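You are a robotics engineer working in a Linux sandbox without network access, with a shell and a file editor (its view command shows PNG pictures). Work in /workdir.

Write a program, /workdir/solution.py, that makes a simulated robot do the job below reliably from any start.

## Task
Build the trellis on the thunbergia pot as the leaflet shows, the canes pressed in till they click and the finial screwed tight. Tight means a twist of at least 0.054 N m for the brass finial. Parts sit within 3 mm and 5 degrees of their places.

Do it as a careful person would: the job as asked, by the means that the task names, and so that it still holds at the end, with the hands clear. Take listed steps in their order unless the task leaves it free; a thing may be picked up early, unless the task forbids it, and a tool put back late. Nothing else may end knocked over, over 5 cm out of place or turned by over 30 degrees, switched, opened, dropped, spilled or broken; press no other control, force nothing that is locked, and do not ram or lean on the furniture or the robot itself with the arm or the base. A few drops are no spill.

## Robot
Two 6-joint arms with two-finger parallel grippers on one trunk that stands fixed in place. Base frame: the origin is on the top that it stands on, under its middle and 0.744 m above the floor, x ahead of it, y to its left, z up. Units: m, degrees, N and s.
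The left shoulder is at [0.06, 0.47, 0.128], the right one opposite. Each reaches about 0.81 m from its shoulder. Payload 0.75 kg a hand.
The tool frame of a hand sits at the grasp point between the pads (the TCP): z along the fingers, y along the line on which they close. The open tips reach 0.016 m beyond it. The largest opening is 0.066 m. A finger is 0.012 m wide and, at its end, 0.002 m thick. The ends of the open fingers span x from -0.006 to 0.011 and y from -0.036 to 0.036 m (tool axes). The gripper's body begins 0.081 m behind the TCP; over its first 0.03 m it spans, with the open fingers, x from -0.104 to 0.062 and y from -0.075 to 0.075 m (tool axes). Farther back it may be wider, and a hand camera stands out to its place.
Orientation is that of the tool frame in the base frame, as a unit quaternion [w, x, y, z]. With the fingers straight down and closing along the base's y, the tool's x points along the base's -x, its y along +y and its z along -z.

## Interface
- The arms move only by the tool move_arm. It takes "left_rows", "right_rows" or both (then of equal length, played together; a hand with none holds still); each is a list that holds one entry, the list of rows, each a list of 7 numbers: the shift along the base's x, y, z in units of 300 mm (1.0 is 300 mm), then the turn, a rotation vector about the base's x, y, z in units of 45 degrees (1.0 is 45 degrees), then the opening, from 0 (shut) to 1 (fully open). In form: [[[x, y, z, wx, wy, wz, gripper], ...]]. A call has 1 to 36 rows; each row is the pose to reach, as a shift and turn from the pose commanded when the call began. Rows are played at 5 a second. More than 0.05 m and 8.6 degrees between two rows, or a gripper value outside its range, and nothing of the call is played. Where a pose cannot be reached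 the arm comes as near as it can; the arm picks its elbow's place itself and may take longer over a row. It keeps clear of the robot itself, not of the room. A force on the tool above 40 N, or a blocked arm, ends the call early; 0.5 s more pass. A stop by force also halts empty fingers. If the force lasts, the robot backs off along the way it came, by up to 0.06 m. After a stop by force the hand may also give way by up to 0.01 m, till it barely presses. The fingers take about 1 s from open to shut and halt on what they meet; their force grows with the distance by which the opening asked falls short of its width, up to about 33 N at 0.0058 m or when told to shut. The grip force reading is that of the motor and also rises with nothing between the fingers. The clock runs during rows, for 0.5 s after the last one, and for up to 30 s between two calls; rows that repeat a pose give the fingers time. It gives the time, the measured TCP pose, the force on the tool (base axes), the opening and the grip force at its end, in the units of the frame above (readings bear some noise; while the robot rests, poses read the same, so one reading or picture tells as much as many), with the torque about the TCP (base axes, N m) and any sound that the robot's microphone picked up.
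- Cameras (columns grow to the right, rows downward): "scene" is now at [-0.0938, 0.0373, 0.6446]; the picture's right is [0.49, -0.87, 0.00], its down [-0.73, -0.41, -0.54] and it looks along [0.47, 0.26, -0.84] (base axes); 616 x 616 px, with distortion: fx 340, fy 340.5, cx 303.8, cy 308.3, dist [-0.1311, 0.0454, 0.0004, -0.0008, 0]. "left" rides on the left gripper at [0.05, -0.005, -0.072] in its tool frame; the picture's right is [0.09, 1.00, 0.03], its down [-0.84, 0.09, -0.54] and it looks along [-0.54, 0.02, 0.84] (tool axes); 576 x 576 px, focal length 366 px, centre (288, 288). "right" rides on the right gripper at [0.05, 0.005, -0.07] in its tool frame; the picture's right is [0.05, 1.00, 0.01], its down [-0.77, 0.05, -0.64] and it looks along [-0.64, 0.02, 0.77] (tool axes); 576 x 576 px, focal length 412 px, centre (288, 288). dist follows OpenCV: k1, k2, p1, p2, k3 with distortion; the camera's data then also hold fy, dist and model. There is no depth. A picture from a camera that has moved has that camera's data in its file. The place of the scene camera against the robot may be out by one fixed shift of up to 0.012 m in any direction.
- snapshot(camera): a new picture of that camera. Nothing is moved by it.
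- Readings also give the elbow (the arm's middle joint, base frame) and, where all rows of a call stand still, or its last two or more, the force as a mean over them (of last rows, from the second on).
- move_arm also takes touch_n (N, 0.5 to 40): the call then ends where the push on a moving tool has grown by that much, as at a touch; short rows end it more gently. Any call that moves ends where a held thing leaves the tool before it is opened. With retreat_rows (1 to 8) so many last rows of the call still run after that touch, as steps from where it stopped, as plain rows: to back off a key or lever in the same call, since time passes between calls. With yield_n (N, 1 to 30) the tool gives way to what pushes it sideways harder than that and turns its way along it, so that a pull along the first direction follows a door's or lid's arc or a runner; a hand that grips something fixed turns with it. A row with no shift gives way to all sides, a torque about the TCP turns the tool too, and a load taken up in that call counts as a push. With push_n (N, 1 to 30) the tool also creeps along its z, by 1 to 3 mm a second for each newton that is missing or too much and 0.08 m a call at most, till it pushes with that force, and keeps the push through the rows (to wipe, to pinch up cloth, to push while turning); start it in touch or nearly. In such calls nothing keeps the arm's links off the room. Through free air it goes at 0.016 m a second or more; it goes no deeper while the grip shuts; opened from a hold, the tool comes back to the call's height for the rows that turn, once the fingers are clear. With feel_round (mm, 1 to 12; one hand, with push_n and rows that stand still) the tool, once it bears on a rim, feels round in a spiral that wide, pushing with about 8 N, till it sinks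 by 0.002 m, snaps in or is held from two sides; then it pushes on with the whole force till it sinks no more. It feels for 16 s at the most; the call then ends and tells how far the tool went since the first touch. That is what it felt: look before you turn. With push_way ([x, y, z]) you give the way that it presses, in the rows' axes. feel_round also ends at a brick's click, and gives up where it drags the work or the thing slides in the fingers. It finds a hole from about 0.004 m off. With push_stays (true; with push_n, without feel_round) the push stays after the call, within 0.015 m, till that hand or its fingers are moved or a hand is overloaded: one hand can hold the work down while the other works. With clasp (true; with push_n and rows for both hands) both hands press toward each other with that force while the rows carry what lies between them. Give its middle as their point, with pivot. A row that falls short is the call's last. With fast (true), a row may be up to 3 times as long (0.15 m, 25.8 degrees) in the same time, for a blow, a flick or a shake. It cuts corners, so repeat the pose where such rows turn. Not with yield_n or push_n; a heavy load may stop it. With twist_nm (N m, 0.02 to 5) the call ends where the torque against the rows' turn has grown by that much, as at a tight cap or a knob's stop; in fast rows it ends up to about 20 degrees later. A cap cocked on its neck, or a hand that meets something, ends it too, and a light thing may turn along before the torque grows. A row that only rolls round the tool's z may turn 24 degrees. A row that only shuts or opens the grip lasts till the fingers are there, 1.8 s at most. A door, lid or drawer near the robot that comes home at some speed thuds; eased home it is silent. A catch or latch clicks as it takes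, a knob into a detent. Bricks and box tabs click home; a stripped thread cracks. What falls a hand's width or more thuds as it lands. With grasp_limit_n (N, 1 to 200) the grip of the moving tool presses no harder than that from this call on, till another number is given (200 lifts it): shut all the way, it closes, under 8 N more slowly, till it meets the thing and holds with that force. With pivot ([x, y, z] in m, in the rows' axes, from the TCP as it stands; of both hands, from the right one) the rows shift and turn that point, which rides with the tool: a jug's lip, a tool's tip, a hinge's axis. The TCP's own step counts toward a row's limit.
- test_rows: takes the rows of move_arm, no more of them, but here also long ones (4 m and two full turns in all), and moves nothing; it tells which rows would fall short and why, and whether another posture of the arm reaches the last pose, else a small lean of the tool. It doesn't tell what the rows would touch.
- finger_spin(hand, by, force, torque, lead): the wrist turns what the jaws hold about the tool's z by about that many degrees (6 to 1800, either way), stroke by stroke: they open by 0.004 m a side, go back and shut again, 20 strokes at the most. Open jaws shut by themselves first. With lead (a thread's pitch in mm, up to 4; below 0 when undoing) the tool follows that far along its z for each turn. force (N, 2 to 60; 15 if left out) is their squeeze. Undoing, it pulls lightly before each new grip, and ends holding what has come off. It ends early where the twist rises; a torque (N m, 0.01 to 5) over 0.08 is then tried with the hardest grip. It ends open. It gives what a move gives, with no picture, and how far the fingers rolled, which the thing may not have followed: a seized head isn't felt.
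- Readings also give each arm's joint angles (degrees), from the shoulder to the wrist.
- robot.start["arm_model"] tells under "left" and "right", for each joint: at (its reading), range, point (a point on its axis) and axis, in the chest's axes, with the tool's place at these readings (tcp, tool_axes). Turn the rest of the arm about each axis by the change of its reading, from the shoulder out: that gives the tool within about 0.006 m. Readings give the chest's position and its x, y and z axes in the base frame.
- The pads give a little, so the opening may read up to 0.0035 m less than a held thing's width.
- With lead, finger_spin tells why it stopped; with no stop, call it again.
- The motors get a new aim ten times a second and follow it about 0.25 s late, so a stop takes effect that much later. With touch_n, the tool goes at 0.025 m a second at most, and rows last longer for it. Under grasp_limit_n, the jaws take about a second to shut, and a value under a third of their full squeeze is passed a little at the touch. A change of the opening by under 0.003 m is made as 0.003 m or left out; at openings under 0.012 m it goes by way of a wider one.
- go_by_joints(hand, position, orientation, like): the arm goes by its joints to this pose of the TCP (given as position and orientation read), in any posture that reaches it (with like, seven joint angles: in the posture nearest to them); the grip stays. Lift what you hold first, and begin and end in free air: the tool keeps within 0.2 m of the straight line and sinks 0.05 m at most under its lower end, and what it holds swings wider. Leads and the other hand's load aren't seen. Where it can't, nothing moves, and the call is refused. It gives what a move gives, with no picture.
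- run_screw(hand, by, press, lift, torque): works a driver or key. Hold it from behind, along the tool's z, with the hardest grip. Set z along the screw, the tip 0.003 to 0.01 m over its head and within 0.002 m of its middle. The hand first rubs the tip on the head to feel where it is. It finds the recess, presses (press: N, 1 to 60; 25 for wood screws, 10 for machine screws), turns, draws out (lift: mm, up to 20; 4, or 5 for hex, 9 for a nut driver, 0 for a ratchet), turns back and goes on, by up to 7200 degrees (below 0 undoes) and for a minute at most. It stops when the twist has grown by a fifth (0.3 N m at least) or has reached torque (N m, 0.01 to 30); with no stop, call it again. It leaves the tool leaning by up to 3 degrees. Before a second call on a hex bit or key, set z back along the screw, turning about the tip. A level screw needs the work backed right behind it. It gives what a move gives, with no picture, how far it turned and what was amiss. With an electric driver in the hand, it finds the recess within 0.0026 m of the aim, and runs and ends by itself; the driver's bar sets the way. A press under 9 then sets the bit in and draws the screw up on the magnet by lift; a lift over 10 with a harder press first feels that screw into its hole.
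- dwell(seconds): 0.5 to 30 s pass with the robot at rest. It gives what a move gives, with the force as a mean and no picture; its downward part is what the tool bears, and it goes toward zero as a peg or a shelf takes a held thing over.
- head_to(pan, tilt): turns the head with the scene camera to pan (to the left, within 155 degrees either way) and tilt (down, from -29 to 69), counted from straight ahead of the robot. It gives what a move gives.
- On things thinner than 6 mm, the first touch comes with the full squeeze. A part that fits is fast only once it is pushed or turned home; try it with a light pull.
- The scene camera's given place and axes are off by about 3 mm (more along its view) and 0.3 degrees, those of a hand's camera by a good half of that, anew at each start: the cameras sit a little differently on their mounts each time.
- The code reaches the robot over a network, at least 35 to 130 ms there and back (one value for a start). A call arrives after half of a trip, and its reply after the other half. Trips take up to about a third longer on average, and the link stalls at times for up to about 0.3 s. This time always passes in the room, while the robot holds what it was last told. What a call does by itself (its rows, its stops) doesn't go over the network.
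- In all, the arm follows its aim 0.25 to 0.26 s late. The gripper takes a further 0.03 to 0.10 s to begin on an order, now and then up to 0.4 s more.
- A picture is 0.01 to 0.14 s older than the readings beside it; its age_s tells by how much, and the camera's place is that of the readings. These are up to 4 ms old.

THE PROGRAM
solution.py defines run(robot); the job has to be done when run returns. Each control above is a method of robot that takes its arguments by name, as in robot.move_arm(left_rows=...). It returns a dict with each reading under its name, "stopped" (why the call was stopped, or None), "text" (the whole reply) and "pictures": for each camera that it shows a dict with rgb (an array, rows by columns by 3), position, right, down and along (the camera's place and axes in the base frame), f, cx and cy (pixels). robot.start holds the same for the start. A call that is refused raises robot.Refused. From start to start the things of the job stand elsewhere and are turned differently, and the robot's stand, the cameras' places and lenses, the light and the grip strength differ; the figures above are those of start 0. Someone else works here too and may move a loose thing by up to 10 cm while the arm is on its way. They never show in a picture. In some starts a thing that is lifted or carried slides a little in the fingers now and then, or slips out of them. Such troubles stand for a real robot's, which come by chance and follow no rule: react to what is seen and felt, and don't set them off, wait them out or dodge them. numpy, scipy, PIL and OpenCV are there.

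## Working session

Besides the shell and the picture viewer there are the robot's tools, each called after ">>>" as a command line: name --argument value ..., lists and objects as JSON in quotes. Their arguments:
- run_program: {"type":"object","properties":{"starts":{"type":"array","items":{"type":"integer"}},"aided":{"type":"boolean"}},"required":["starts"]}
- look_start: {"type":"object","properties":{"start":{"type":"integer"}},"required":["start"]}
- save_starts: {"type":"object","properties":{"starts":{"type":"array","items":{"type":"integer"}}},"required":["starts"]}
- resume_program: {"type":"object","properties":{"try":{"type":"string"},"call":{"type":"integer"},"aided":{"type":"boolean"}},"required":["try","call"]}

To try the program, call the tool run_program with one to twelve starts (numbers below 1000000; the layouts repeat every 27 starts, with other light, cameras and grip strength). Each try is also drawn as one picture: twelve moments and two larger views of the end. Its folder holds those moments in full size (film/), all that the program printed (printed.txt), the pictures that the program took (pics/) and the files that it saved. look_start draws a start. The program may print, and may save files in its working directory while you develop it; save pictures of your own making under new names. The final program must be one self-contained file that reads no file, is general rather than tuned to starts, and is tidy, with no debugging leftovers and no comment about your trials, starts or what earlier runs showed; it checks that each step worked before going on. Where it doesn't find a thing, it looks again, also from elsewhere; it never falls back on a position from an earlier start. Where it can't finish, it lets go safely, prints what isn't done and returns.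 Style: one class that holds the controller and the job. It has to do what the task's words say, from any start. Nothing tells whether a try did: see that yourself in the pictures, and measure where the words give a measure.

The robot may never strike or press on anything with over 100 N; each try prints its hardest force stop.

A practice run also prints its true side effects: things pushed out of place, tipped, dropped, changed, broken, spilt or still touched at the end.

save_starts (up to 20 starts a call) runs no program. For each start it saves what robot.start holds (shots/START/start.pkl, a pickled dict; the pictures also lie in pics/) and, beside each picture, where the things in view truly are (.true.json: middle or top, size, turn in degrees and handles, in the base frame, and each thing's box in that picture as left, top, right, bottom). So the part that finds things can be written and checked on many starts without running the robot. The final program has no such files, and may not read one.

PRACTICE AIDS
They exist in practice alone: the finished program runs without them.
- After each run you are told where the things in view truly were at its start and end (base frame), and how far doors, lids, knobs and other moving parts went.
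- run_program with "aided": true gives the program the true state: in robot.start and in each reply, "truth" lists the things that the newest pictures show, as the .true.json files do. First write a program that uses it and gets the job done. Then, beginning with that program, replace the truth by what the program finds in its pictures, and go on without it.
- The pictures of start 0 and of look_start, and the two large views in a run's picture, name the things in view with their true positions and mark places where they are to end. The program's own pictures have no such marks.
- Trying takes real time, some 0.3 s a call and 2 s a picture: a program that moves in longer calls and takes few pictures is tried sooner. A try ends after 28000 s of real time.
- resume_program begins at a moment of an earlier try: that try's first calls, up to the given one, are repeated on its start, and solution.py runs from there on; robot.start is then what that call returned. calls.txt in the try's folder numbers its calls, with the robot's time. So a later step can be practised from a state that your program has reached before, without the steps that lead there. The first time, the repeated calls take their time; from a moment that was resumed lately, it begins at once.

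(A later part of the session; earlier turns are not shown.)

```bash
cd /workdir/dev; cat src/1_head* src/2_arm* src/3_parts*
```

```text
"""Builds the pot trellis: four canes, the hoop, four more canes, the crown, the finial.

The scene camera finds the parts roughly. The hand cameras then fit the parts' outlines, which
gives their exact places and also calibrates the arms. Lengths are in metres and angles in degrees,
but for joints and rotation vectors (radians). Poses are 4 x 4 matrices in the base frame.
"""
from contextlib import suppress
from types import SimpleNamespace

import cv2
import numpy as np
from scipy.ndimage import map_coordinates
from scipy.optimize import linear_sum_assignment
from scipy.spatial.distance import cdist
from scipy.spatial.transform import Rotation

HANDS = ("left", "right")
UP = np.array([0.0, 0.0, 1.0])
CHANCE = np.random.default_rng(0)


def require(condition, setback):
    if not condition:
        raise RuntimeError(setback)


# ---------------------------------------------------------------- poses

def shift(*xyz):
    pose = np.eye(4)
    pose[:3, 3] = np.hstack(xyz)
    return pose


def turn(axis, degrees):
    pose = np.eye(4)
    pose[:3, :3] = Rotation.from_euler(axis, degrees, degrees=True).as_matrix()
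    return pose


def from_vector(vector):
    """The pose after a shift and a turn (a rotation vector) that are made together."""
    half = cv2.Rodrigues(np.array(vector[3:6], float) / 2)[0]
    pose = np.eye(4)
    pose[:3, :3], pose[:3, 3] = half @ half, half @ vector[:3]
    return pose


def to_vector(pose):
    rotation = Rotation.from_matrix(pose[:3, :3]).as_rotvec()
    return np.r_[pose[:3, 3] @ cv2.Rodrigues(rotation / 2)[0], rotation]


def inverse(pose):
    return np.linalg.inv(pose)


def apply(pose, points):
    return np.asarray(points) @ pose[:3, :3].T + pose[:3, 3]


def heading(vector):
    return np.degrees(np.arctan2(vector[1], vector[0]))


def lean(pose):
    """The angle between a pose's z and the vertical."""
    return np.degrees(np.arccos(np.clip(pose[2, 2], -1, 1)))


def jacobian(function, size):
    value = function(np.zeros(size))
    return value, np.stack([(function(1e-6 * e) - value) / 1e-6 for e in np.eye(size)], axis=-1)


def from_above(tilt):
    """A tool that points down, its fingers tilted toward x and its camera on the other side."""
    return turn("y", 180 - tilt)


# ---------------------------------------------------------------- the arms

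SIDE = {"left": -1, "right": 1}
SHOULDER = {"left": np.array([0.06, 0.47, 0.128]), "right": np.array([0.06, -0.47, 0.128])}
UPPER_ARM, FOREARM, HAND_LENGTH = np.array([0.06, 0.0, 0.3]), 0.3, 0.2
JOINT_LOW = np.radians([-170, -98, 33, -115, 14, -166])
JOINT_HIGH = np.radians([170, 67, 173, 115, 123, 166])
FULL_OPENING, FINGER_REACH, PAD_MIDDLE = 0.066, 0.016, 0.0025
CAMERA_IN_TOOL, SIGHT_LINE = np.array([0.05, 0.0, -0.072]), np.array([-0.37, 0.0, 0.93])
LIMB_RADII = [0.04] * 2 + [0.05] * 3 + [0.042] * 5
MAST = [[0, 0, 0.058, -1, 0.053], [0, 0, 0.038, -1, 0.085]] + [[0.04 - 0.37 * z, 0, 0.018, z - 0.02, z + 0.02]
                                                               for z in np.arange(0.1, 0.6, 0.04)]
ARM_BASES = [[x, y, radius, -1, top] for y in (0.47, -0.47)
             for x, radius, top in ((0.06, 0.118, 0.082), (0.06, 0.06, 0.177), (-0.06, 0.06, 0.102))]


def rotations(axis, angles):
    matrices, a, b = np.zeros((len(angles), 3, 3)), (axis + 1) % 3, (axis + 2) % 3
    matrices[:, axis, axis] = 1
    matrices[:, a, a] = matrices[:, b, b] = np.cos(angles)
    matrices[:, b, a], matrices[:, a, b] = np.sin(angles), -np.sin(angles)
    return matrices


def forward(hand, joints):
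    """Tool poses, and points along upper arm and forearm, for rows of six joint angles."""
    q, side = np.atleast_2d(joints), SIDE[hand]
    upper = rotations(2, side * q[:, 0]) @ rotations(1, q[:, 1])
    lower = upper @ rotations(1, q[:, 2])
    limbs = ([SHOULDER[hand] + length * upper[:, :, 2] for length in np.linspace(0.19, UPPER_ARM[2], 3)]
             + [SHOULDER[hand] + upper @ UPPER_ARM + length * lower[:, :, 2] for length in np.linspace(0, FOREARM, 7)])
    axes = lower @ rotations(2, side * q[:, 3]) @ rotations(1, q[:, 4]) @ rotations(2, side * q[:, 5])
    tools = np.tile(np.eye(4), (len(q), 1, 1))
    tools[:, :3, :3], tools[:, :3, 3] = axes, limbs[-1] + HAND_LENGTH * axes[:, :, 2]
    return tools, np.stack(limbs, axis=1)


def backward(hand, tools):
    """Rows of joint angles for tool poses; out of reach, the elbow lies beyond its limit."""
    tools, side = np.reshape(tools, (-1, 4, 4)), SIDE[hand]
    wrist = tools[:, :3, 3] - HAND_LENGTH * tools[:, :3, 2] - SHOULDER[hand]
    span, upper = np.linalg.norm(wrist, axis=1), np.linalg.norm(UPPER_ARM)
    crook = np.arctan2(UPPER_ARM[0], UPPER_ARM[2])
    bend = np.arccos(np.clip((span**2 - upper**2 - FOREARM**2) / (2 * upper * FOREARM), -1, 1))
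    swing = np.arctan2(wrist[:, 1], wrist[:, 0])
    pitch = (np.arctan2(np.hypot(wrist[:, 0], wrist[:, 1]), wrist[:, 2])
             - np.arctan2(FOREARM * np.sin(bend), upper + FOREARM * np.cos(bend)))
    rest = np.swapaxes(rotations(2, swing) @ rotations(1, pitch + bend), 1, 2) @ tools[:, :3, :3]
    return np.stack([side * swing, pitch - crook, bend + crook, side * np.arctan2(rest[:, 1, 2], rest[:, 0, 2]),
                     np.arccos(np.clip(rest[:, 2, 2], -1, 1)),
                     side * np.arctan2(rest[:, 2, 1], -rest[:, 2, 0])], axis=1)


def margins(joints):
    """The degrees that each row of joint angles has left to the nearest limit."""
    return np.degrees(np.minimum(joints - JOINT_LOW, JOINT_HIGH - joints).min(axis=-1))


def joint_errors(joints, errors):
    """True less read joint angles, given six offsets and three sags under gravity."""
    q = np.atleast_2d(joints)
    hand = HAND_LENGTH / 2 * (np.sin(q[:, 1] + q[:, 2]) * np.cos(q[:, 4])
                              + np.cos(q[:, 1] + q[:, 2]) * np.cos(q[:, 3]) * np.sin(q[:, 4]))
    forearm = hand + FOREARM * np.sin(q[:, 1] + q[:, 2])
    arm = forearm + UPPER_ARM[2] * np.sin(q[:, 1]) + UPPER_ARM[0] * np.cos(q[:, 1])
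    change = np.tile(errors[:6], (len(q), 1))
    change[:, [1, 2, 4]] += errors[6:9] * np.c_[arm, forearm, hand]
    return change


def between(hand, start, end, step=0.03, angle=7.0):
    """Rows of joint angles from just after start to end, in steps that the tool can take."""
    tools = forward(hand, np.linspace(start, end, 9))[0]
    shifts = np.linalg.norm(np.diff(tools[:, :3, 3], axis=0), axis=1)
    turns = Rotation.from_matrix(tools[1:, :3, :3] @ np.swapaxes(tools[:-1, :3, :3], 1, 2)).magnitude()
    count = int(8 * max(shifts.max() / step, np.degrees(turns.max()) / angle)) + 1
    return np.linspace(start, end, count + 1)[1:]


def finger_hulls(opening):
    """The corners of both fingers' halves in the tool frame."""
    sections = ((FINGER_REACH + 0.001, (-0.0065, 0.0075), (0, 0.003)), (-0.045, (-0.009, 0.028), (0.003, 0.04)),
                (-0.068, (-0.02, 0.03), (0.004, 0.04)))
    return [np.array([[x, side * (opening / 2 + y), z] for z, xs, ys in half for x in xs for y in ys])
            for side in (-1, 1) for half in (sections[:2], sections[1:])]


def hand_balls(opening):
    """Balls (x, y, z, radius) in the tool frame that cover fingers, rail, camera, housing and wrist."""
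    fingers = [[x, side * (opening / 2 + y), z, radius] for side in (-1, 1) for x, y, z, radius in
               ((-0.004, 0.001, 0.0135, 0.003), (0.004, 0.001, 0.0135, 0.003),
                (0.002, 0.003, -0.002, 0.009), (0.003, 0.007, -0.02, 0.014),
                (-0.006, 0.013, -0.04, 0.013), (0.013, 0.013, -0.04, 0.013),
                (-0.012, 0.02, -0.062, 0.015), (0.019, 0.02, -0.062, 0.015))]
    rail = [[x, y, -0.094, 0.019] for x in (-0.014, 0.014) for y in np.linspace(-0.062, 0.062, 6)]
    return np.array(fingers + rail + [[*CAMERA_IN_TOOL, 0.015], [-0.085, 0, -0.118, 0.034], [-0.05, 0, -0.135, 0.028],
                                      [0, 0, -0.14, 0.042]])


def gaps(points, posts):
    """For each point, its least gap to upright posts (x, y, radius, bottom, top)."""
    least = []
    for chunk in np.array_split(points.reshape(-1, 3), 1 + points.size // 3000):
        beside = cdist(chunk[:, :2], posts[:, :2]) - posts[:, 2]
        above = np.maximum(chunk[:, 2:] - posts[:, 4], posts[:, 3] - chunk[:, 2:])
        outside = np.sqrt(np.maximum(beside, 0)**2 + np.maximum(above, 0)**2)
        least.append((outside + np.minimum(np.maximum(beside, above), 0)).min(axis=1))
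    return np.concatenate(least).reshape(points.shape[:-1])


# ---------------------------------------------------------------- the parts
# Each part's frame lies in the middle of its foot, z up, with sockets on its x and y axes.
# The whole kit comes a few percent larger or smaller; that scale is measured at run time.

CLAY, GREEN, IRON, BRASS, PALE, BRIGHT, ROBOT, LEAF = range(8)
SOCKET_CIRCLE, SOCKET_TOP, RIM_RADIUS, RIM_TOP, SOIL_TOP = 0.0676, 0.087, 0.0882, 0.0855, 0.071
PLANT_RADIUS, PLANT_TOP = 0.047, 0.186
CANE_LENGTH, CANE_RADIUS, SPIGOT = 0.087, 0.0059, 0.0145
BLOCK_SIZE = np.array([0.1, 0.22, 0.021])
HOOP_HEIGHT, BOSS_RADIUS, CUP_DEPTH = 0.0313, 0.0106, 0.0124
HUB_RADIUS, HUB_TOP, STUD_TOP = 0.0117, 0.0543, 0.0645
FINIAL_RADIUS, FINIAL_LENGTH, THREAD, PITCH, TIGHT = 0.012, 0.0399, 0.0058, 0.001, 0.054
TWIST = 1.4 * TIGHT
STOREY = CANE_LENGTH - SPIGOT - CUP_DEPTH
QUARTERS = np.array([[1.0, 0.0], [0.0, 1.0], [-1.0, 0.0], [0.0, -1.0]])
SOCKETS = SOCKET_CIRCLE * QUARTERS
BLOCK_HOLES = np.array([[x, y, 0.006] for x in (-0.03, 0.03) for y in (-0.09, -0.03, 0.03, 0.09)])


def around(count):
    angles = 2 * np.pi * np.arange(count) / count
    return np.stack([np.cos(angles), np.sin(angles), np.zeros(count)], axis=1)


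def cone(a, b, radius_a, radius_b, colour):
    """A convex solid between two circles, as (corners, colour)."""
    a, b = np.array(a, float), np.array(b, float)
    across = np.linalg.svd([b - a])[2][1:]
    spokes = 1.005 * around(24)[:, :2] @ across
    return np.vstack([a + radius_a * spokes, b + radius_b * spokes]), colour


def lathe(profile, colour, at=(0, 0)):
    return [cone((*at, z0), (*at, z1), r0, r1, colour) for (z0, r0), (z1, r1) in zip(profile, profile[1:])]


def wire(points, radius):
    return [cone(a, b, radius, radius, IRON) for a, b in zip(points, points[1:])]


def ring(height):
    points = SOCKET_CIRCLE * 1.002 * around(32) + height * UP
    return wire(np.vstack([points, points[:1]]), 0.0035)


def placed(solids, pose):
    return [(apply(pose, corners), colour) for corners, colour in solids]


def rim(at, height, radius, colour, count):
    """Rows (point, tangent, outward, colour) along the edge of an upper face; below 0 the radius is a hole's."""
    spokes = around(count)
    return np.c_[np.r_[at, height] + abs(radius) * spokes, np.cross(UP, spokes), np.sign(radius) * spokes,
                 np.full(count, colour)]


def balls(points, radius):
    return [(*point, radius) for point in points]


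def marks_around(bulk, rest):
    """Pairs of points, one in a part that rests so and one in the air level beside it."""
    centres, radii = apply(rest, bulk[:, :3]), bulk[:, 3]
    inside = np.repeat(centres, 8, axis=0)
    outside = inside + ((radii + 0.007)[:, None, None] * around(8)).reshape(-1, 3)
    free = (np.linalg.norm(outside[:, None, :2] - centres[:, :2], axis=2) > radii + 0.005).all(axis=1)
    return np.stack([inside, outside], axis=1)[free]


def marks_along(corners, gap):
    """Pairs of points, just inside and just outside a rectangle's edges."""
    marks = []
    for a, b, c in zip(corners, np.roll(corners, -1, axis=0), np.roll(corners, -2, axis=0)):
        inward = gap * (c - b) / np.linalg.norm(c - b)
        marks += [(point + inward, point - inward) for point in np.linspace(a, b, 10)[1:-1]]
    return np.array(marks)


def grip(hold, tilt, facing=0, depth=0.0, cost=0.0, aside=PAD_MIDDLE, skew=0):
    """A way to hold a part: the point between the pads, and the tool's pose from there."""
    return SimpleNamespace(hold=np.array(hold), cost=cost + (abs(tilt) + abs(skew)) / 20, endwise=abs(skew) > 45,
                           tool=turn("x", skew) @ turn("z", facing) @ from_above(tilt) @ shift(-aside, 0, -depth))


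def cross_grip(height, tilt, bite, cost, skew=0):
    """A grip across a round part that lies on the table, the fingers' lower corners by bite under its axis."""
    slant = np.radians(abs(tilt) - 90)
    corner = abs(np.sin(slant)) * 0.0065 - np.sign(tilt) * np.sin(slant) * PAD_MIDDLE
    return grip(height * UP, tilt, depth=FINGER_REACH - (bite - corner) / np.cos(slant), cost=cost, skew=skew)


def lying(radius, length):
    """The pose of a round part that lies along x, its middle over the origin."""
    return shift(-length / 2, 0, radius) @ turn("y", 90)


def model(colour, solids, bulk, rims=(), rest=np.eye(4), marks=None, **more):
    """A part: its looks (solids, rims), balls that fill its bulk, how it rests and the marks it is found by.

    Its grips are good for seating it; its rescues only get it out of a tight place.
    """
    bulk = np.array(bulk)
    return SimpleNamespace(colour=colour, solids=solids, bulk=bulk, rims=np.vstack([np.zeros((0, 10)), *rims]),
                           rest=rest, marks=marks_around(bulk, rest) if marks is None else marks,
                           **{"sizes": (1,), "contrast": 25, "blur": 0.0004, "rescues": [], **more})


POT_SLICES = ((0.07, 0.02), (0.075, 0.04), (0.08, 0.055), (RIM_RADIUS, SOIL_TOP), (0.035, 0.11), (PLANT_RADIUS, 0.13),
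              (PLANT_RADIUS, 0.15), (0.027, 0.17), (0.027, PLANT_TOP))
POT = model(
    CLAY, [], [(0, 0, top - radius, radius) for radius, top in POT_SLICES]
    + balls(0.084 * around(40) + (RIM_TOP - 0.005) * UP, 0.005)
    + balls(SOCKET_CIRCLE * around(4) + (SOCKET_TOP - BOSS_RADIUS) * UP, BOSS_RADIUS),
    [rim((0, 0), RIM_TOP, RIM_RADIUS, CLAY, 100), rim((0, 0), RIM_TOP, -0.0822, BRIGHT, 100)]
    + [rim(at, SOCKET_TOP, radius, BRIGHT, count) for at in SOCKETS for radius, count in ((0.0105, 24), (-0.00415, 14))],
    marks=np.array([(0.0855 * way, 0.074 * way) for way in around(32) if abs(way).max() < 0.95]
                   + [(at + 0.0075 * way, at + 0.02 * way) for at in SOCKET_CIRCLE * around(4) for way in around(8)
                      if way @ at < 0.01]) + RIM_TOP * UP,
    sizes=(0.96, 1, 1.04), headings=range(0, 90, 6))
POT_BODY = lathe([(0, 0.066), (RIM_TOP, RIM_RADIUS)], CLAY)
PLANT = lathe([(0.09, 0.03), (0.125, PLANT_RADIUS), (PLANT_TOP - 0.008, 0.036)], LEAF)
CANE = model(
    GREEN, lathe([(0.0151, CANE_RADIUS), (CANE_LENGTH - 0.0038, CANE_RADIUS), (CANE_LENGTH, 0.003)], GREEN)
    + [solid for z in (0.033, 0.058) for solid in lathe([(z - 0.0012, 0.0065), (z + 0.0012, 0.0065)], GREEN)],
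    balls(np.outer(np.linspace(CANE_RADIUS, CANE_LENGTH - CANE_RADIUS, 6), UP), CANE_RADIUS),
    rest=lying(0.0065, CANE_LENGTH), headings=range(0, 360, 10), width=2 * CANE_RADIUS, spins=range(0, 360, 15),
    grips=[grip(0.07 * UP, tilt, depth=0.002, cost=2 * (tilt > 30)) for tilt in (0, 10, 20, 30, 40)]
    + [cross_grip(0.066, tilt, 0.004, 2) for tilt in (-60, -75, -90)],
    rescues=[cross_grip(height, side * tilt, 0.003, 4, skew) for side in (1, -1) for height, tilts, skews in
             ((0.022, (90, 110, 125, 140), (0, -20, 20)), (0.05, (60, 90, 120), (0,)),
              (0.079, (40, 55, 70, 90), (0, -20, 20))) for tilt in tilts for skew in skews])
BARE_CANE = model(GREEN, CANE.solids + lathe([(0, 0.0025), (0.0008, 0.0041), (0.0151, 0.0041)], PALE), CANE.bulk)
HOOP = model(
    IRON, ring(0.0197) + [solid for at in SOCKETS for solid in
                          lathe([(0, BOSS_RADIUS), (HOOP_HEIGHT, BOSS_RADIUS)], IRON, at)
                          + lathe([(0.0116, 0.0113), (0.0136, 0.0113)], IRON, at)],
    balls([(*at, z) for at in SOCKETS for z in (BOSS_RADIUS, HOOP_HEIGHT - BOSS_RADIUS)], BOSS_RADIUS)
    + balls(SOCKET_CIRCLE * around(24) + 0.0197 * UP, 0.0045),
    [rim(at, HOOP_HEIGHT - 0.0012, -0.0038, BRIGHT, 14) for at in SOCKETS],
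    headings=range(0, 90, 9), width=2 * BOSS_RADIUS, spins=range(0, 360, 90),
    grips=[grip((SOCKET_CIRCLE, 0, 0.024), tilt, facing) for tilt in (0, 15, 30) for facing in (90, -90)])
CROWN_ARM = ((SOCKET_CIRCLE, 0.022), (0.0611, 0.0355), (0.045, 0.043), (0.025, 0.0461), (0.008, 0.046))
CROWN = model(
    IRON, ring(0.0143) + lathe([(0.0381, HUB_RADIUS), (HUB_TOP, HUB_RADIUS)], IRON)
    + [solid for way in QUARTERS for solid in wire([(*(radius * way), z) for radius, z in CROWN_ARM], 0.0027)
       + lathe([(0, BOSS_RADIUS), (0.0198, BOSS_RADIUS), (0.0243, 0.0059)], IRON, SOCKET_CIRCLE * way)],
    balls([(*at, BOSS_RADIUS) for at in SOCKETS], BOSS_RADIUS) + balls(SOCKET_CIRCLE * around(24) + 0.0143 * UP, 0.0045)
    + balls([(*(radius * way), z) for way in QUARTERS for radius, z in CROWN_ARM[1:4]], 0.004)
    + [(0, 0, HUB_TOP - HUB_RADIUS, HUB_RADIUS), (0, 0, STUD_TOP - 0.003, 0.003)],
    headings=range(0, 90, 9), width=2 * HUB_RADIUS, spins=range(0, 360, 90),
    grips=[grip(0.047 * UP, tilt, 45, 0.007) for tilt in (0, 10, 20, 30)])
FINIAL = model(
    BRASS, lathe([(0, FINIAL_RADIUS), (0.0119, FINIAL_RADIUS)], BRASS)
    + lathe([(0.0119, 0.0069), (0.0203, 0.01165), (0.028, 0.0101), (FINIAL_LENGTH, 0.0017)], BRASS),
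    balls(np.outer([0.011, 0.024], UP), 0.011) + [(0, 0, FINIAL_LENGTH - 0.005, 0.005)],
    [rim((0, 0), FINIAL_LENGTH, 0.0017, BRASS, 24)],
    rest=lying(FINIAL_RADIUS, FINIAL_LENGTH), headings=range(0, 360, 15), width=2 * FINIAL_RADIUS,
    contrast=55, blur=0.0005, spins=range(0, 360, 12),
    # Near a tilt of -30 degrees the camera sees the held finial end-on, which tells little.
    grips=[cross_grip(0.011, tilt, 0.0075, 6 * np.exp(-((tilt + 30) / 30)**2))
           for tilt in (*range(50, 131, 10), *range(-122, -41, 10))]
    + [grip(0.012 * UP, tilt, depth=0.01, cost=2) for tilt in (0, 15, 30)],
    rescues=[cross_grip(0.006, side * tilt, 0.005, 2) for side in (1, -1) for tilt in (75, 90, 105, 120)]
    + [cross_grip(FINIAL_LENGTH / 2, 90, 0.004, 2, skew) for skew in (90, -90)])
SCREWING_GRIPS = [grip(0.014 * UP, tilt, depth=0.008, cost=tilt / 12, aside=0) for tilt in range(0, 61, 5)]
BLOCK_FACE = np.array([[-0.5, -0.5, 1], [0.5, -0.5, 1], [0.5, 0.5, 1], [-0.5, 0.5, 1]]) * BLOCK_SIZE
BLOCK = model(
    BRASS, [(np.vstack([BLOCK_FACE, BLOCK_FACE * [1, 1, 0]]), BRASS)],
    balls([(x, y, BLOCK_SIZE[2] - 0.029) for x in (-0.025, 0.025) for y in np.linspace(-0.086, 0.086, 6)], 0.029),
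    marks=marks_along(BLOCK_FACE, 0.008), headings=range(0, 180, 4))
CARD = np.array([[0, -0.215, 0], [0, 0.215, 0], [0.155, 0.215, 0.27], [0.155, -0.215, 0.27]])
LEAFLET = model(
    BRIGHT, [(CARD, BRIGHT)],
    balls([(0.03 + 0.57 * z, y, z) for z in (0, 0.06, 0.13, 0.2, 0.26) for y in np.linspace(-0.2, 0.2, 9)], 0.035),
    marks=marks_along(CARD, 0.011), sizes=(0.92, 0.97, 1.02, 1.07), headings=range(-70, 70, 4))
KIT = {"pot": POT, "block": BLOCK, "leaflet": LEAFLET, "crown": CROWN, "hoop": HOOP, "finial": FINIAL}
TWINS = {"hoop": CROWN, "crown": HOOP}
FLOORS = {"table": (0.0, np.inf), "block": (BLOCK_SIZE[2], BLOCK_SIZE[:2] / 2 + 0.02), "pot": (SOIL_TOP, RIM_RADIUS)}
STACK, CANES = ["pot", "hoop", "crown"], [f"cane {number}" for number in range(8)]


def seat_for(title, part, support, place, depth, short, force, hover=0.025):
    """A part's place on its support. They meet at depth above there, and a push of force takes it short of there."""
    return SimpleNamespace(title=title, part=part, support=support, place=np.array(place), depth=depth, short=short,
                           force=force, hover=hover, guides=STACK[:STACK.index(support) + 1][-2:])


CANE_SEATS = [seat_for(f"the {count} cane in the {support}", CANE, support, (*at, top - SPIGOT), SPIGOT, 0.004, 10)
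              for support, top in (("pot", SOCKET_TOP), ("hoop", HOOP_HEIGHT))
              for count, at in zip(("first", "second", "third", "fourth"), SOCKETS)]
HOOP_SEAT = seat_for("the hoop on the canes", HOOP, "pot", (SOCKET_TOP + STOREY) * UP, CUP_DEPTH, 0.001, 12)
CROWN_SEAT = seat_for("the crown on the canes", CROWN, "hoop", (HOOP_HEIGHT + STOREY) * UP, CUP_DEPTH, 0.001, 12)
FINIAL_SEAT = seat_for("the finial on the crown", FINIAL, "crown", HUB_TOP * UP, STUD_TOP - HUB_TOP, 0.005, 4, 0.01)
SEATS = [*CANE_SEATS[:4], HOOP_SEAT, *CANE_SEATS[4:], CROWN_SEAT, FINIAL_SEAT]
```

```bash
cd /workdir/dev; cat src/4_vision* src/5_estimate*
```

```text
# ---------------------------------------------------------------- pictures

def make_view(picture):
    """A picture as a camera model and one image per colour that is bright where that colour is."""
    rgb = cv2.GaussianBlur(picture["rgb"].astype(np.float32), (0, 0), 0.8)
    light = rgb.mean(axis=2)
    grey = rgb[(np.ptp(rgb, axis=2) < 0.3 * light) & (light > np.percentile(light, 55)) & (rgb.max(axis=2) < 250)]
    if len(grey) > 5000:
        white = np.median(grey, axis=0)
        rgb = rgb * (white.mean() / white)
    red, green, blue = np.moveaxis(rgb, 2, 0)
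    light = rgb.mean(axis=2)
    colours = np.stack([red - (green + blue) / 2, green - red, -light - 1.5 * np.ptp(rgb, axis=2),
                        10 * ((red + green) / 2 - blue) / np.sqrt(2 * light + 20), blue, 2 * light])
    u, _, vt = np.linalg.svd(np.array([picture["right"], picture["down"], picture["along"]]).T)
    pose = shift(picture["position"])
    pose[:3, :3] = u @ vt
    leafy = cv2.resize(cv2.erode(colours[GREEN], np.ones((5, 5))), None, fx=2, fy=2) > 8
    return SimpleNamespace(rgb=rgb, colours=colours, leafy=leafy, pose=pose,
                           focal=np.array([picture["f"], picture.get("fy", picture["f"])]),
                           centre=np.array([picture["cx"], picture["cy"]]),
                           distortion=np.array(picture.get("dist", np.zeros(5)), float))


def project(view, points):
    """Pixels of points that are given in the camera's frame."""
    xy = (points[..., :2] / points[..., 2:].clip(0.005)).clip(-3, 3)
    if view.distortion.any():
        k1, k2, p1, p2, k3 = view.distortion[:5]
        x, y = xy[..., 0], xy[..., 1]
        r2 = x * x + y * y
        radial = 1 + r2.clip(max=2) * (k1 + r2.clip(max=2) * (k2 + r2.clip(max=2) * k3))
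        xy = np.stack([x * radial + 2 * p1 * x * y + p2 * (r2 + 2 * x * x),
                       y * radial + 2 * p2 * x * y + p1 * (r2 + 2 * y * y)], axis=-1)
    return xy * view.focal + view.centre


def in_picture(view, pixels, border=3):
    return ((pixels >= border) & (pixels < np.array(view.rgb.shape[1::-1]) - border)).all(axis=-1)


def outline(view, part, pose, screens, border=3):
    """The edges that a part shows among other solids (camera frame): points, normals and colours."""
    solids = placed(part.solids, pose) + screens
    depths = np.array([np.linalg.norm(corners.mean(axis=0)) for corners, _ in solids] + [np.inf])
    kinds = np.array([GREEN if colour == LEAF else colour for _, colour in solids] + [-1])
    height, width = view.rgb.shape[:2]
    front = np.full((2 * height, 2 * width), len(solids), np.uint8)
    gap, rows = (2.0 if view.distortion.any() else 4.0), [np.zeros((0, 7))]
    for index in np.argsort(-depths[:-1]):
        corners, colour = solids[index]
        if corners[:, 2].max() < 0.02:
            continue
        pixels = project(view, corners)
        hull = cv2.convexHull(pixels.astype(np.float32), returnPoints=False).ravel()
        behind = front.copy() if colour == LEAF else None
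        cv2.fillConvexPoly(front, np.int32(32 * pixels[hull]), int(index), shift=4)
        if colour == LEAF:
            front = np.where(view.leafy, front, behind)
        if index < len(part.solids):
            ahead = np.roll(hull, -1)
            sides = pixels[ahead] - pixels[hull]
            lengths = np.linalg.norm(sides, axis=1) + 1e-9
            ends = np.cumsum(lengths)
            marks = np.arange(gap / 2, ends[-1], gap)
            side = np.searchsorted(ends, marks)
            left = ((ends[side] - marks) / lengths[side])[:, None]
            rows.append(np.c_[corners[hull[side]] * left + corners[ahead[side]] * (1 - left),
                              sides[side, ::-1] * [1, -1] / lengths[side, None],
                              np.full(len(side), colour), np.ones(len(side))])
    rims = part.rims[inverse(pose)[2, 3] > part.rims[:, 2]]
    if len(rims):
        pixels, along, outward = (project(view, apply(pose, rims[:, :3] + step))
                                  for step in (0, 1e-4 * rims[:, 3:6], 1e-4 * rims[:, 6:9]))
        normals = (along - pixels)[:, ::-1] * [1, -1]
        normals *= (np.sign((normals * (outward - pixels)).sum(axis=1))
                    / (np.linalg.norm(normals, axis=1) + 1e-12))[:, None]
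        # Where the wall under an edge shows, only the light tells the two apart.
        points = apply(pose, rims[:, :3])
        walled = ((rims[:, 6:9] @ pose[:3, :3].T) * points).sum(axis=1) < 0
        distinct = np.linalg.norm(pixels - np.roll(pixels, 1, axis=0), axis=1) > 0.7
        rows.append(np.c_[points, normals, np.where(walled, BRIGHT, rims[:, 9]), np.zeros(len(points))][distinct])
    rows = np.vstack(rows)
    points, normals, colours, silhouette = rows[:, :3], rows[:, 3:5], rows[:, 5].astype(int), rows[:, 6] > 0
    pixels = project(view, points)
    seen = in_picture(view, pixels, border) & (points[:, 2] > 0.02)
    for step in (0.3 * gap, 0.75 * gap):
        x, y = np.rint(2 * (pixels + step * normals)).astype(int).T
        other = front[y.clip(0, 2 * height - 1), x.clip(0, 2 * width - 1)]
        seen &= depths[other] > np.linalg.norm(points, axis=1) - 0.018
        seen &= ~silhouette | ((kinds[other] != colours) & (kinds[other] != ROBOT))
    return apply(inverse(pose), points[seen]), normals[seen], colours[seen]


def find_edges(view, pixels, normals, colours, reach):
    """Where each colour falls off along its normal, within reach pixels, and whether it does at all."""
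    steps = np.arange(-reach - 1, reach + 1.01, 0.5)
    line = pixels[:, None] + steps[:, None] * normals[:, None]
    values = map_coordinates(view.colours, [np.repeat(colours[:, None], len(steps), 1), line[..., 1], line[..., 0]],
                             order=1, mode="nearest")
    fall = values[:, :-2] - values[:, 2:]
    if not view.distortion.any():
        # From close by, the rims of glossy parts mirror their surroundings, so any change of colour counts.
        rgb = cv2.remap(view.rgb, line.astype(np.float32), None, cv2.INTER_LINEAR)
        fall = (fall.clip(0) + np.linalg.norm(rgb[:, :-2] - rgb[:, 2:], axis=2)) / 2
    before, here, after, steps = fall[:, :-2], fall[:, 1:-1], fall[:, 2:], steps[2:-2]
    merit = np.sqrt(here.clip(0)) * np.exp(-0.5 * (steps / reach)**2) * (here >= before) * (here > after) * (here > 3)
    best = np.arange(len(pixels)), merit.argmax(axis=1)
    offsets = steps[best[1]] + 0.25 * (before - after)[best] / (before - 2 * here + after)[best].clip(max=-1e-6)
    return pixels + offsets.clip(-reach, reach)[:, None] * normals, merit[best] > 0


def hunt(view, edges, guess, start, doubt, reach):
    """The change of a guessed pose that lays edges best on the picture's, by a random search from coarse to fine."""
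    points, normals, colours = (column[::1 + len(column) // 130] for column in edges)
    changes, root = np.array([start]), np.linalg.cholesky(doubt)
    slopes = np.zeros((*view.colours.shape, 2), np.float32)
    for width in np.geomspace(1, 4 / reach, 2 + int(np.log2(reach / 4))):
        blur = np.clip(reach * width / 10, 1.2, 6)
        for colour in np.unique(colours):
            smooth = cv2.GaussianBlur(view.colours[colour], (0, 0), blur) * blur / 48
            slopes[colour, 1:-1, 1:-1] = np.dstack([cv2.Sobel(smooth, -1, 1, 0), cv2.Sobel(smooth, -1, 0, 1)])[1:-1, 1:-1]
        offspring = np.repeat(changes, int(500 + 30 * reach * width) // len(changes), axis=0)
        changes = np.vstack([changes, offspring + width * CHANCE.normal(size=offspring.shape) @ root.T])
        half = Rotation.from_rotvec(changes[:, 3:] / 2).inv().as_matrix()
        pixels = project(view, apply(guess, (points @ half + changes[:, None, :3]) @ half))
        x, y = np.moveaxis(np.rint(pixels).astype(int).clip(0, slopes.shape[1] - 1), 2, 0)
        merit = np.tanh(-np.einsum("spa,pa->sp", slopes[colours, y, x], normals)).mean(axis=1)
        changes = changes[np.argsort(((changes @ inverse(root).T)**2).sum(axis=1) / 300 - merit)[:25]]
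    return changes[0]


def fit(view, part, guess, doubt, screens, start):
    """Fits a part's outline near a guessed pose in the camera's frame, whose covariance is doubt.

    It begins off the guess by start. Gives the pose, the share of the outline that was found and the fit's normal equations.
    """
    prior = np.diag(np.full(7, 1 / 0.4**2))
    prior[:6, :6] = inverse(doubt)
    state = np.r_[start, 0.0]
    result = SimpleNamespace(pose=guess, share=0.0, count=0, surprise=0.0, merit=0.0)

    def pixels_at(points, change):
        return project(view, apply(guess @ from_vector(state[:6] + change), points))

    slope = jacobian(lambda change: pixels_at(part.bulk[:, :3], change), 6)[1]
    reach = min(110, 3 * np.sqrt(np.median(np.einsum("pai,ij,paj->pa", slope, doubt, slope).max(axis=1))))
    reaches = (4, 3, 2, 2) if view.distortion.any() else (9, 6, 4, 2.5, 2)
    if reach > reaches[0]:
        edges = outline(view, part, guess @ from_vector(start), screens, -reach / 4)
        if len(edges[0]) < 10:
            return result
        state[:6] = hunt(view, edges, guess, start, doubt, reach)
    for reach in reaches:
        points, normals, colours = outline(view, part, guess @ from_vector(state), screens)
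        if len(points) < 10:
            return result
        goal, found = find_edges(view, pixels_at(points, 0), normals, colours, reach)
        for _ in range(2):
            # The seventh unknown is by how many pixels blur and shadow swell the outline.
            miss, slope = jacobian(lambda change: ((pixels_at(points, change[:6]) - goal) * normals).sum(axis=1)
                                   + state[6] + change[6], 7)
            weighted = slope.T * found / (1 + (2.5 * miss / reach)**2)**2 * min(2.5, 150 / len(points))
            state -= np.linalg.solve(weighted @ slope + prior, weighted @ miss + prior @ state)
    pose = guess @ from_vector(state)
    miss, slope = jacobian(lambda change: ((project(view, apply(pose @ from_vector(change), points)) - goal)
                                           * normals).sum(axis=1) + state[6] + change[6], 7)
    good = found & (abs(miss) < np.maximum(1.0, part.blur * view.focal[0] / apply(pose, points)[:, 2]))
    weighted = slope.T * found / (1 + (miss / 0.8)**2)**2 * min(2.5, 150 / len(points))
    hessian, gradient = weighted @ slope, weighted @ miss
    swell = hessian[:6, 6] / (hessian[6, 6] + prior[6, 6])
    surprise = state[:6] @ prior[:6, :6] @ state[:6]
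    return SimpleNamespace(pose=pose, share=good.mean(), count=good.sum(), pixels=pixels_at(points, 0), good=good,
                           surprise=surprise, merit=good.sum() / (len(good) + 3) - (surprise / 60)**2,
                           hessian=hessian[:6, :6] - np.outer(swell, hessian[6, :6]),
                           gradient=gradient[:6] - swell * (gradient[6] + prior[6, 6] * state[6]))


def scan(view, camera, part, floor, screens):
    """The likeliest poses of a part on a floor (a pose that also scales it), as (merit, pose).

    The picture, less the screens, is laid on level planes, where the part's marks are tried at each place.
    """
    cell, image = 0.003, view.colours[part.colour] / part.contrast
    for corners, _ in screens:
        if corners[:, 2].min() > 0.02:
            cv2.fillConvexPoly(image, cv2.convexHull(np.int32(project(view, corners))), np.nan)
    grid = np.moveaxis(np.mgrid[-0.3:1.05:cell, -0.6:0.75:cell, :1], 0, -1)[:, :, 0]
    ground, planes = apply(inverse(camera), grid), {}

    def sample(point):
        height = round(point[2] / cell)
        if height not in planes:
            points = ground + height * cell * camera[2, :3]
            pixels = np.where(points[..., 2:] > 0.02, project(view, points), -9).astype(np.float32)
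            planes[height] = cv2.remap(image, pixels, None, cv2.INTER_LINEAR, borderValue=np.nan)
        return np.roll(planes[height], -np.rint(point[:2] / cell).astype(int), axis=(0, 1))

    tries = [(angle, size) for angle in part.headings for size in part.sizes]
    best, which = np.zeros(grid.shape[:2], np.float32), np.zeros(grid.shape[:2], int)
    for index, (angle, size) in enumerate(tries):
        merit = sum(cv2.patchNaNs((sample(inside) - sample(outside)).clip(-1, 1), 0)
                    for inside, outside in apply(floor @ turn("z", angle), size * part.marks)) / len(part.marks)
        best, which = np.maximum(best, merit), np.where(merit > best, index, which)
    peaks = np.argwhere((best == cv2.dilate(best, np.ones((15, 15)))) & (best > 0.4))
    return [(best[x, y], shift(grid[x, y] + floor[:3, 3]) @ turn("z", tries[which[x, y]][0]))
            for x, y in sorted(peaks, key=lambda peak: -best[tuple(peak)])[:6]]


# ---------------------------------------------------------------- the controller

def spread(shifts, turns):
    """Standard deviations of a pose, from millimetres and degrees."""
    return np.r_[np.broadcast_to(shifts, 3) / 1000, np.radians(np.broadcast_to(turns, 3))]


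ARM_DOUBT = np.r_[np.radians([2.0] * 6), 0.03, 0.05, 0.1]
WANDER, FLEX, SLIDE = spread(0.6, 0.2), spread(1.5, 0.7), spread([3, 0.3, 4], [1, 7, 1])
SLACK, SAG = np.radians([0.12, 0.9, 0.38, 0.11, 0.15, 0.14]), np.r_[np.zeros(6), 0.068, 0, 0]
ON_TABLE, IN_BLOCK = spread([7, 7, 0.3], [0.2, 0.2, 10]), spread([2, 2, 0.5], [1, 1, 0.1])
TUMBLED = spread([7, 7, 8], [10, 10, 10])
NUDGE, PERCHED, ASKEW = spread([2, 2, 0], [0, 0, 2]), spread([1, 1, 3], [2, 2, 1]), spread(6, 5)
STIFFNESS, TOUCH = 1800, 8
TAKE_SPARE, RELEASE_SPARE = 0.013, 0.009
FENCE_SIDES, FENCE_MARGIN = around(36), 0.18
LOOSE, ATTEMPTS = ("table", "block"), 10


class TrellisBuilder:
    """Does the job. Whatever doesn't go as planned raises a RuntimeError, on which its step is tried anew."""

    def __init__(self, robot):
        self.robot, self.read = robot, robot.start
        self.opening = dict.fromkeys(HANDS, FULL_OPENING)
        self.slack, self.way = dict.fromkeys(HANDS, SLACK), dict.fromkeys(HANDS, np.zeros(6))
        views = {hand: make_view(robot.start["pictures"][hand]) for hand in HANDS}
        self.mount = {hand: inverse(self.read_tool(hand)) @ view.pose for hand, view in views.items()}
        self.field = {hand: view.centre[1] / view.focal[1] for hand, view in views.items()}
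        self.things = {name: SimpleNamespace(part=KIT.get(name, CANE), support=None, former=("table", shift(-UP)))
                       for name in [*KIT, *CANES]}
        self.extent = (np.array([*SHOULDER.values()]) @ FENCE_SIDES.T).max(axis=0)
        self.calibrated, self.working, self.aim, self.failed_aims, self.doubted = set(), None, None, [], None
        self.done, self.clicked = {}, False
        self.slots, self.state, self.covariance = {}, np.zeros(0), np.zeros((0, 0))
        self.renew("scale", [0.05], 0.97)
        self.renew("table", [0.006], -0.005)
        self.renew("scene camera", spread(7, 0.4))
        for hand in HANDS:
            self.doubt_arm(hand)

    # One Kalman filter holds the errors of arms and cameras and the pose of every part.

    def renew(self, name, deviations, value=0.0):
        """Starts an estimate afresh."""
        if name not in self.slots:
            self.slots[name] = len(self.state) + np.arange(len(deviations))
            self.state = np.pad(self.state, (0, len(deviations)))
            self.covariance = np.pad(self.covariance, (0, len(deviations)))
        self.fade(name, deviations, 0.0)
        self.state[self.slots[name]] = value

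    def doubt_arm(self, hand):
        self.renew(hand + " joints", ARM_DOUBT)
        self.renew(hand + " camera", spread(2, 0.3))
        self.renew(hand + " wander", WANDER)

    def fade(self, name, deviations, kept):
        slot = self.slots[name]
        self.state[slot] *= kept
        self.covariance[slot] *= kept
        self.covariance[:, slot] *= kept
        self.loosen(name, np.sqrt(1 - kept**2) * np.array(deviations))

    def loosen(self, name, deviations):
        self.covariance[self.slots[name], self.slots[name]] += np.square(deviations)

    def value(self, name):
        return self.state[self.slots[name]]

    @property
    def scale(self):
        return self.value("scale")[0]

    @property
    def table(self):
        return self.value("table")[0]

    def read_tool(self, hand):
        pose = shift(self.read[hand + "_position"])
        pose[:3, :3] = Rotation.from_quat(np.roll(self.read[hand + "_orientation"], -1)).as_matrix()
        return pose

    def joints(self, hand):
        return backward(hand, self.read_tool(hand))[0]

    def tools_at(self, hand, joints):
        """Where the tool truly is at rows of read joint angles."""
        true = joints + joint_errors(joints, self.value(hand + " joints"))
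        return forward(hand, true)[0] @ from_vector(self.value(hand + " wander"))

    def joints_for(self, hand, tools):
        """Rows of read joint angles that truly bring the tool to these poses."""
        joints = true = backward(hand, tools @ inverse(from_vector(self.value(hand + " wander"))))
        for _ in range(2):
            joints = true - joint_errors(joints, self.value(hand + " joints"))
        return np.where(true[:, 2:3] < np.radians(16), -np.pi, joints)

    def tool(self, hand):
        return self.tools_at(hand, self.joints(hand))[0]

    def tool_in(self, hand, view):
        """Where the tool was when its camera took a view."""
        return self.tools_at(hand, backward(hand, view.pose @ inverse(self.mount[hand])))[0]

    def camera(self, name, view):
        error = from_vector(self.value(name + " camera"))
        if name == "scene":
            return shift(error[:3, 3]) @ view.pose @ shift(-error[:3, 3]) @ error
        return self.tool_in(name, view) @ self.mount[name] @ error

    def frame(self, support):
        if support == "table":
            return shift(0, 0, self.table)
        return self.tool(support) if support in HANDS else self.pose(support)

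    def pose(self, name):
        """Where a thing is or, while it is lost, where it last was."""
        thing = self.things[name]
        if not thing.support:
            return self.frame(thing.former[0]) @ thing.former[1]
        return self.frame(thing.support) @ thing.pivot @ from_vector(self.value(name)) @ thing.rest

    def put(self, name, support, pose, deviations):
        """Notes that a thing rests on the table, on another thing or in a hand."""
        thing, local = self.things[name], inverse(self.frame(support)) @ pose
        middle = apply(local, thing.part.bulk[:, :3].mean(axis=0) * (lean(local) > 30))
        thing.support, thing.pivot = support, shift((PAD_MIDDLE, 0, 0.007) if support in HANDS else middle)
        thing.rest = inverse(thing.pivot) @ local
        self.renew(name, deviations)

    def lose(self, name):
        for other, thing in self.things.items():
            if thing.support in HANDS and other == name:
                thing.support, thing.former = None, ("table", shift(self.pose(other)[:2, 3], -1))
            elif thing.support and other == name or thing.support == name == "block":
                place = inverse(self.frame(thing.support)) @ self.pose(other)
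                thing.support, thing.former = None, (thing.support, place)

    def base(self, name):
        """The table or the hand that bears a thing in the end; None while the thing is lost."""
        return self.base(self.things[name].support) if name in self.things else name

    def held(self, hand):
        return next((name for name, thing in self.things.items() if thing.support == hand), None)

    def middle(self, name):
        return apply(self.sized(self.pose(name)), self.things[name].part.bulk[:, :3].mean(axis=0))

    def resting(self, part):
        return self.sized(np.eye(4)) @ part.rest @ inverse(self.sized(np.eye(4)))

    def sized(self, pose):
        """A pose that also scales a model to the kit's size."""
        return pose @ np.diag([self.scale] * 3 + [1])

    def seen_from(self, camera, view, name):
        """A thing's pose in the camera's frame, in a world shrunk so that the kit has its nominal size."""
        pose = inverse(self.camera(camera, view)) @ self.pose(name)
        pose[:3, 3] /= self.scale
        return pose

    def linearised(self, camera, view, name, origin):
        """How a thing's pose in the camera differs from origin, and how that changes with the state."""
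        names, link = ["scale", "table"], name
        while link in self.things:
            names, link = names + [link], self.things[link].support
        names += [slot for slot in self.slots if slot.split()[0] in (camera, link) and slot != "table"]
        used, state = np.concatenate([self.slots[slot] for slot in names]), self.state

        def difference(change):
            self.state = state.copy()
            self.state[used] += change
            return to_vector(inverse(origin) @ self.seen_from(camera, view, name))

        slope = np.zeros((6, len(state)))
        miss, slope[:, used] = jacobian(difference, len(used))
        self.state = state
        return miss, slope

    def screens(self, camera, view, *without):
        """The known solids, in the frame that seen_from uses. The plant is among them even without the pot."""
        solids = [] if camera == "scene" else placed(
            [(corners, ROBOT) for corners in finger_hulls(self.read[camera + "_opening"])],
            self.tool_in(camera, view))
        for name in filter(self.base, self.things):
            own = [] if name in without else self.things[name].part.solids or POT_BODY
            solids += placed(own + PLANT * (name == "pot"), self.sized(self.pose(name)))
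        return placed(solids, inverse(self.sized(self.camera(camera, view))))

    def match(self, camera, view, name, tries=1, part=None):
        """The best of some fits of a thing's outline, which begin at its estimate and at random poses near it."""
        guess = self.seen_from(camera, view, name)
        slope = self.linearised(camera, view, name, guess)[1]
        doubt = slope @ self.covariance @ slope.T + np.diag(spread(0.3, 0.2)**2)
        part, beneath = part or self.things[name].part, ["pot"] * int(self.middle(name)[2] > self.table + 0.06)
        screens, fits = self.screens(camera, view, name, "block", "leaflet", *beneath), []
        if part is CANE and self.things[name].support != "block" and not self.sits(name, self.next_seat, 0.008, 0.008):
            part = BARE_CANE
        for start in [np.zeros(6), *CHANCE.multivariate_normal(np.zeros(6), doubt / 2, tries - 1)]:
            fits.append(fit(view, part, guess, doubt, screens, start))
            if fits[-1].merit > 0.9:
                break
        return max(fits, key=lambda found: found.merit)

    def measure(self, camera, view, name):
        """Looks for a thing where it should be, with more and more leeway; if it is there, all estimates learn."""
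        support, firm, options = self.things[name].support, self.covariance, []
        leeways = {name: SLIDE if support in HANDS else NUDGE if support in LOOSE else PERCHED / 2}
        if camera not in (support, "scene"):
            leeways[camera + " wander"] = FLEX
        for level, tries, enough in ((0, 1, 0.9), (1, 2, 0.86), (2, 6, 0.0)):
            self.covariance = firm.copy()
            for slot, leeway in leeways.items():
                self.loosen(slot, leeway * np.repeat([level, level**2], 3))
            found = self.match(camera, view, name, tries)
            options.append((found.merit - level * (0.02 + 2 / (1 + found.count)), found, self.covariance))
            if found.merit > enough:
                break
        merit, found, covariance = max(options, key=lambda option: option[0])
        self.covariance = covariance if merit > 0.6 else firm
        if merit > 0.6:
            self.learn(camera, view, name, found)
        return merit > 0.6

    def learn(self, camera, view, name, found):
        before = self.state
        for _ in range(2):
            miss, slope = self.linearised(camera, view, name, found.pose)
            doubt = slope @ self.covariance @ slope.T + np.diag(spread(0.15, 0.1)**2)
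            gain = self.covariance @ slope.T @ inverse(np.eye(6) + found.hessian @ doubt)
            self.state = before - gain @ (found.hessian @ (miss + slope @ (before - self.state)) + found.gradient)
        self.covariance = self.covariance - gain @ found.hessian @ slope @ self.covariance
        self.covariance = (self.covariance + self.covariance.T) / 2

    def look(self, camera):
        return make_view(self.robot.snapshot(camera=camera)["pictures"][camera])

    def observe(self, hand, *names):
        """Measures what a hand holds and these things, of which the last must be in its place."""
        view, held = self.look(hand), self.held(hand)
        require(not held or self.measure(hand, view, held), f"the {held} doesn't show in the {hand} hand")
        if not [self.measure(hand, view, name) for name in names][-1]:
            self.doubted = names[-1]
            raise RuntimeError(f"the {names[-1]} doesn't show where it was")
```

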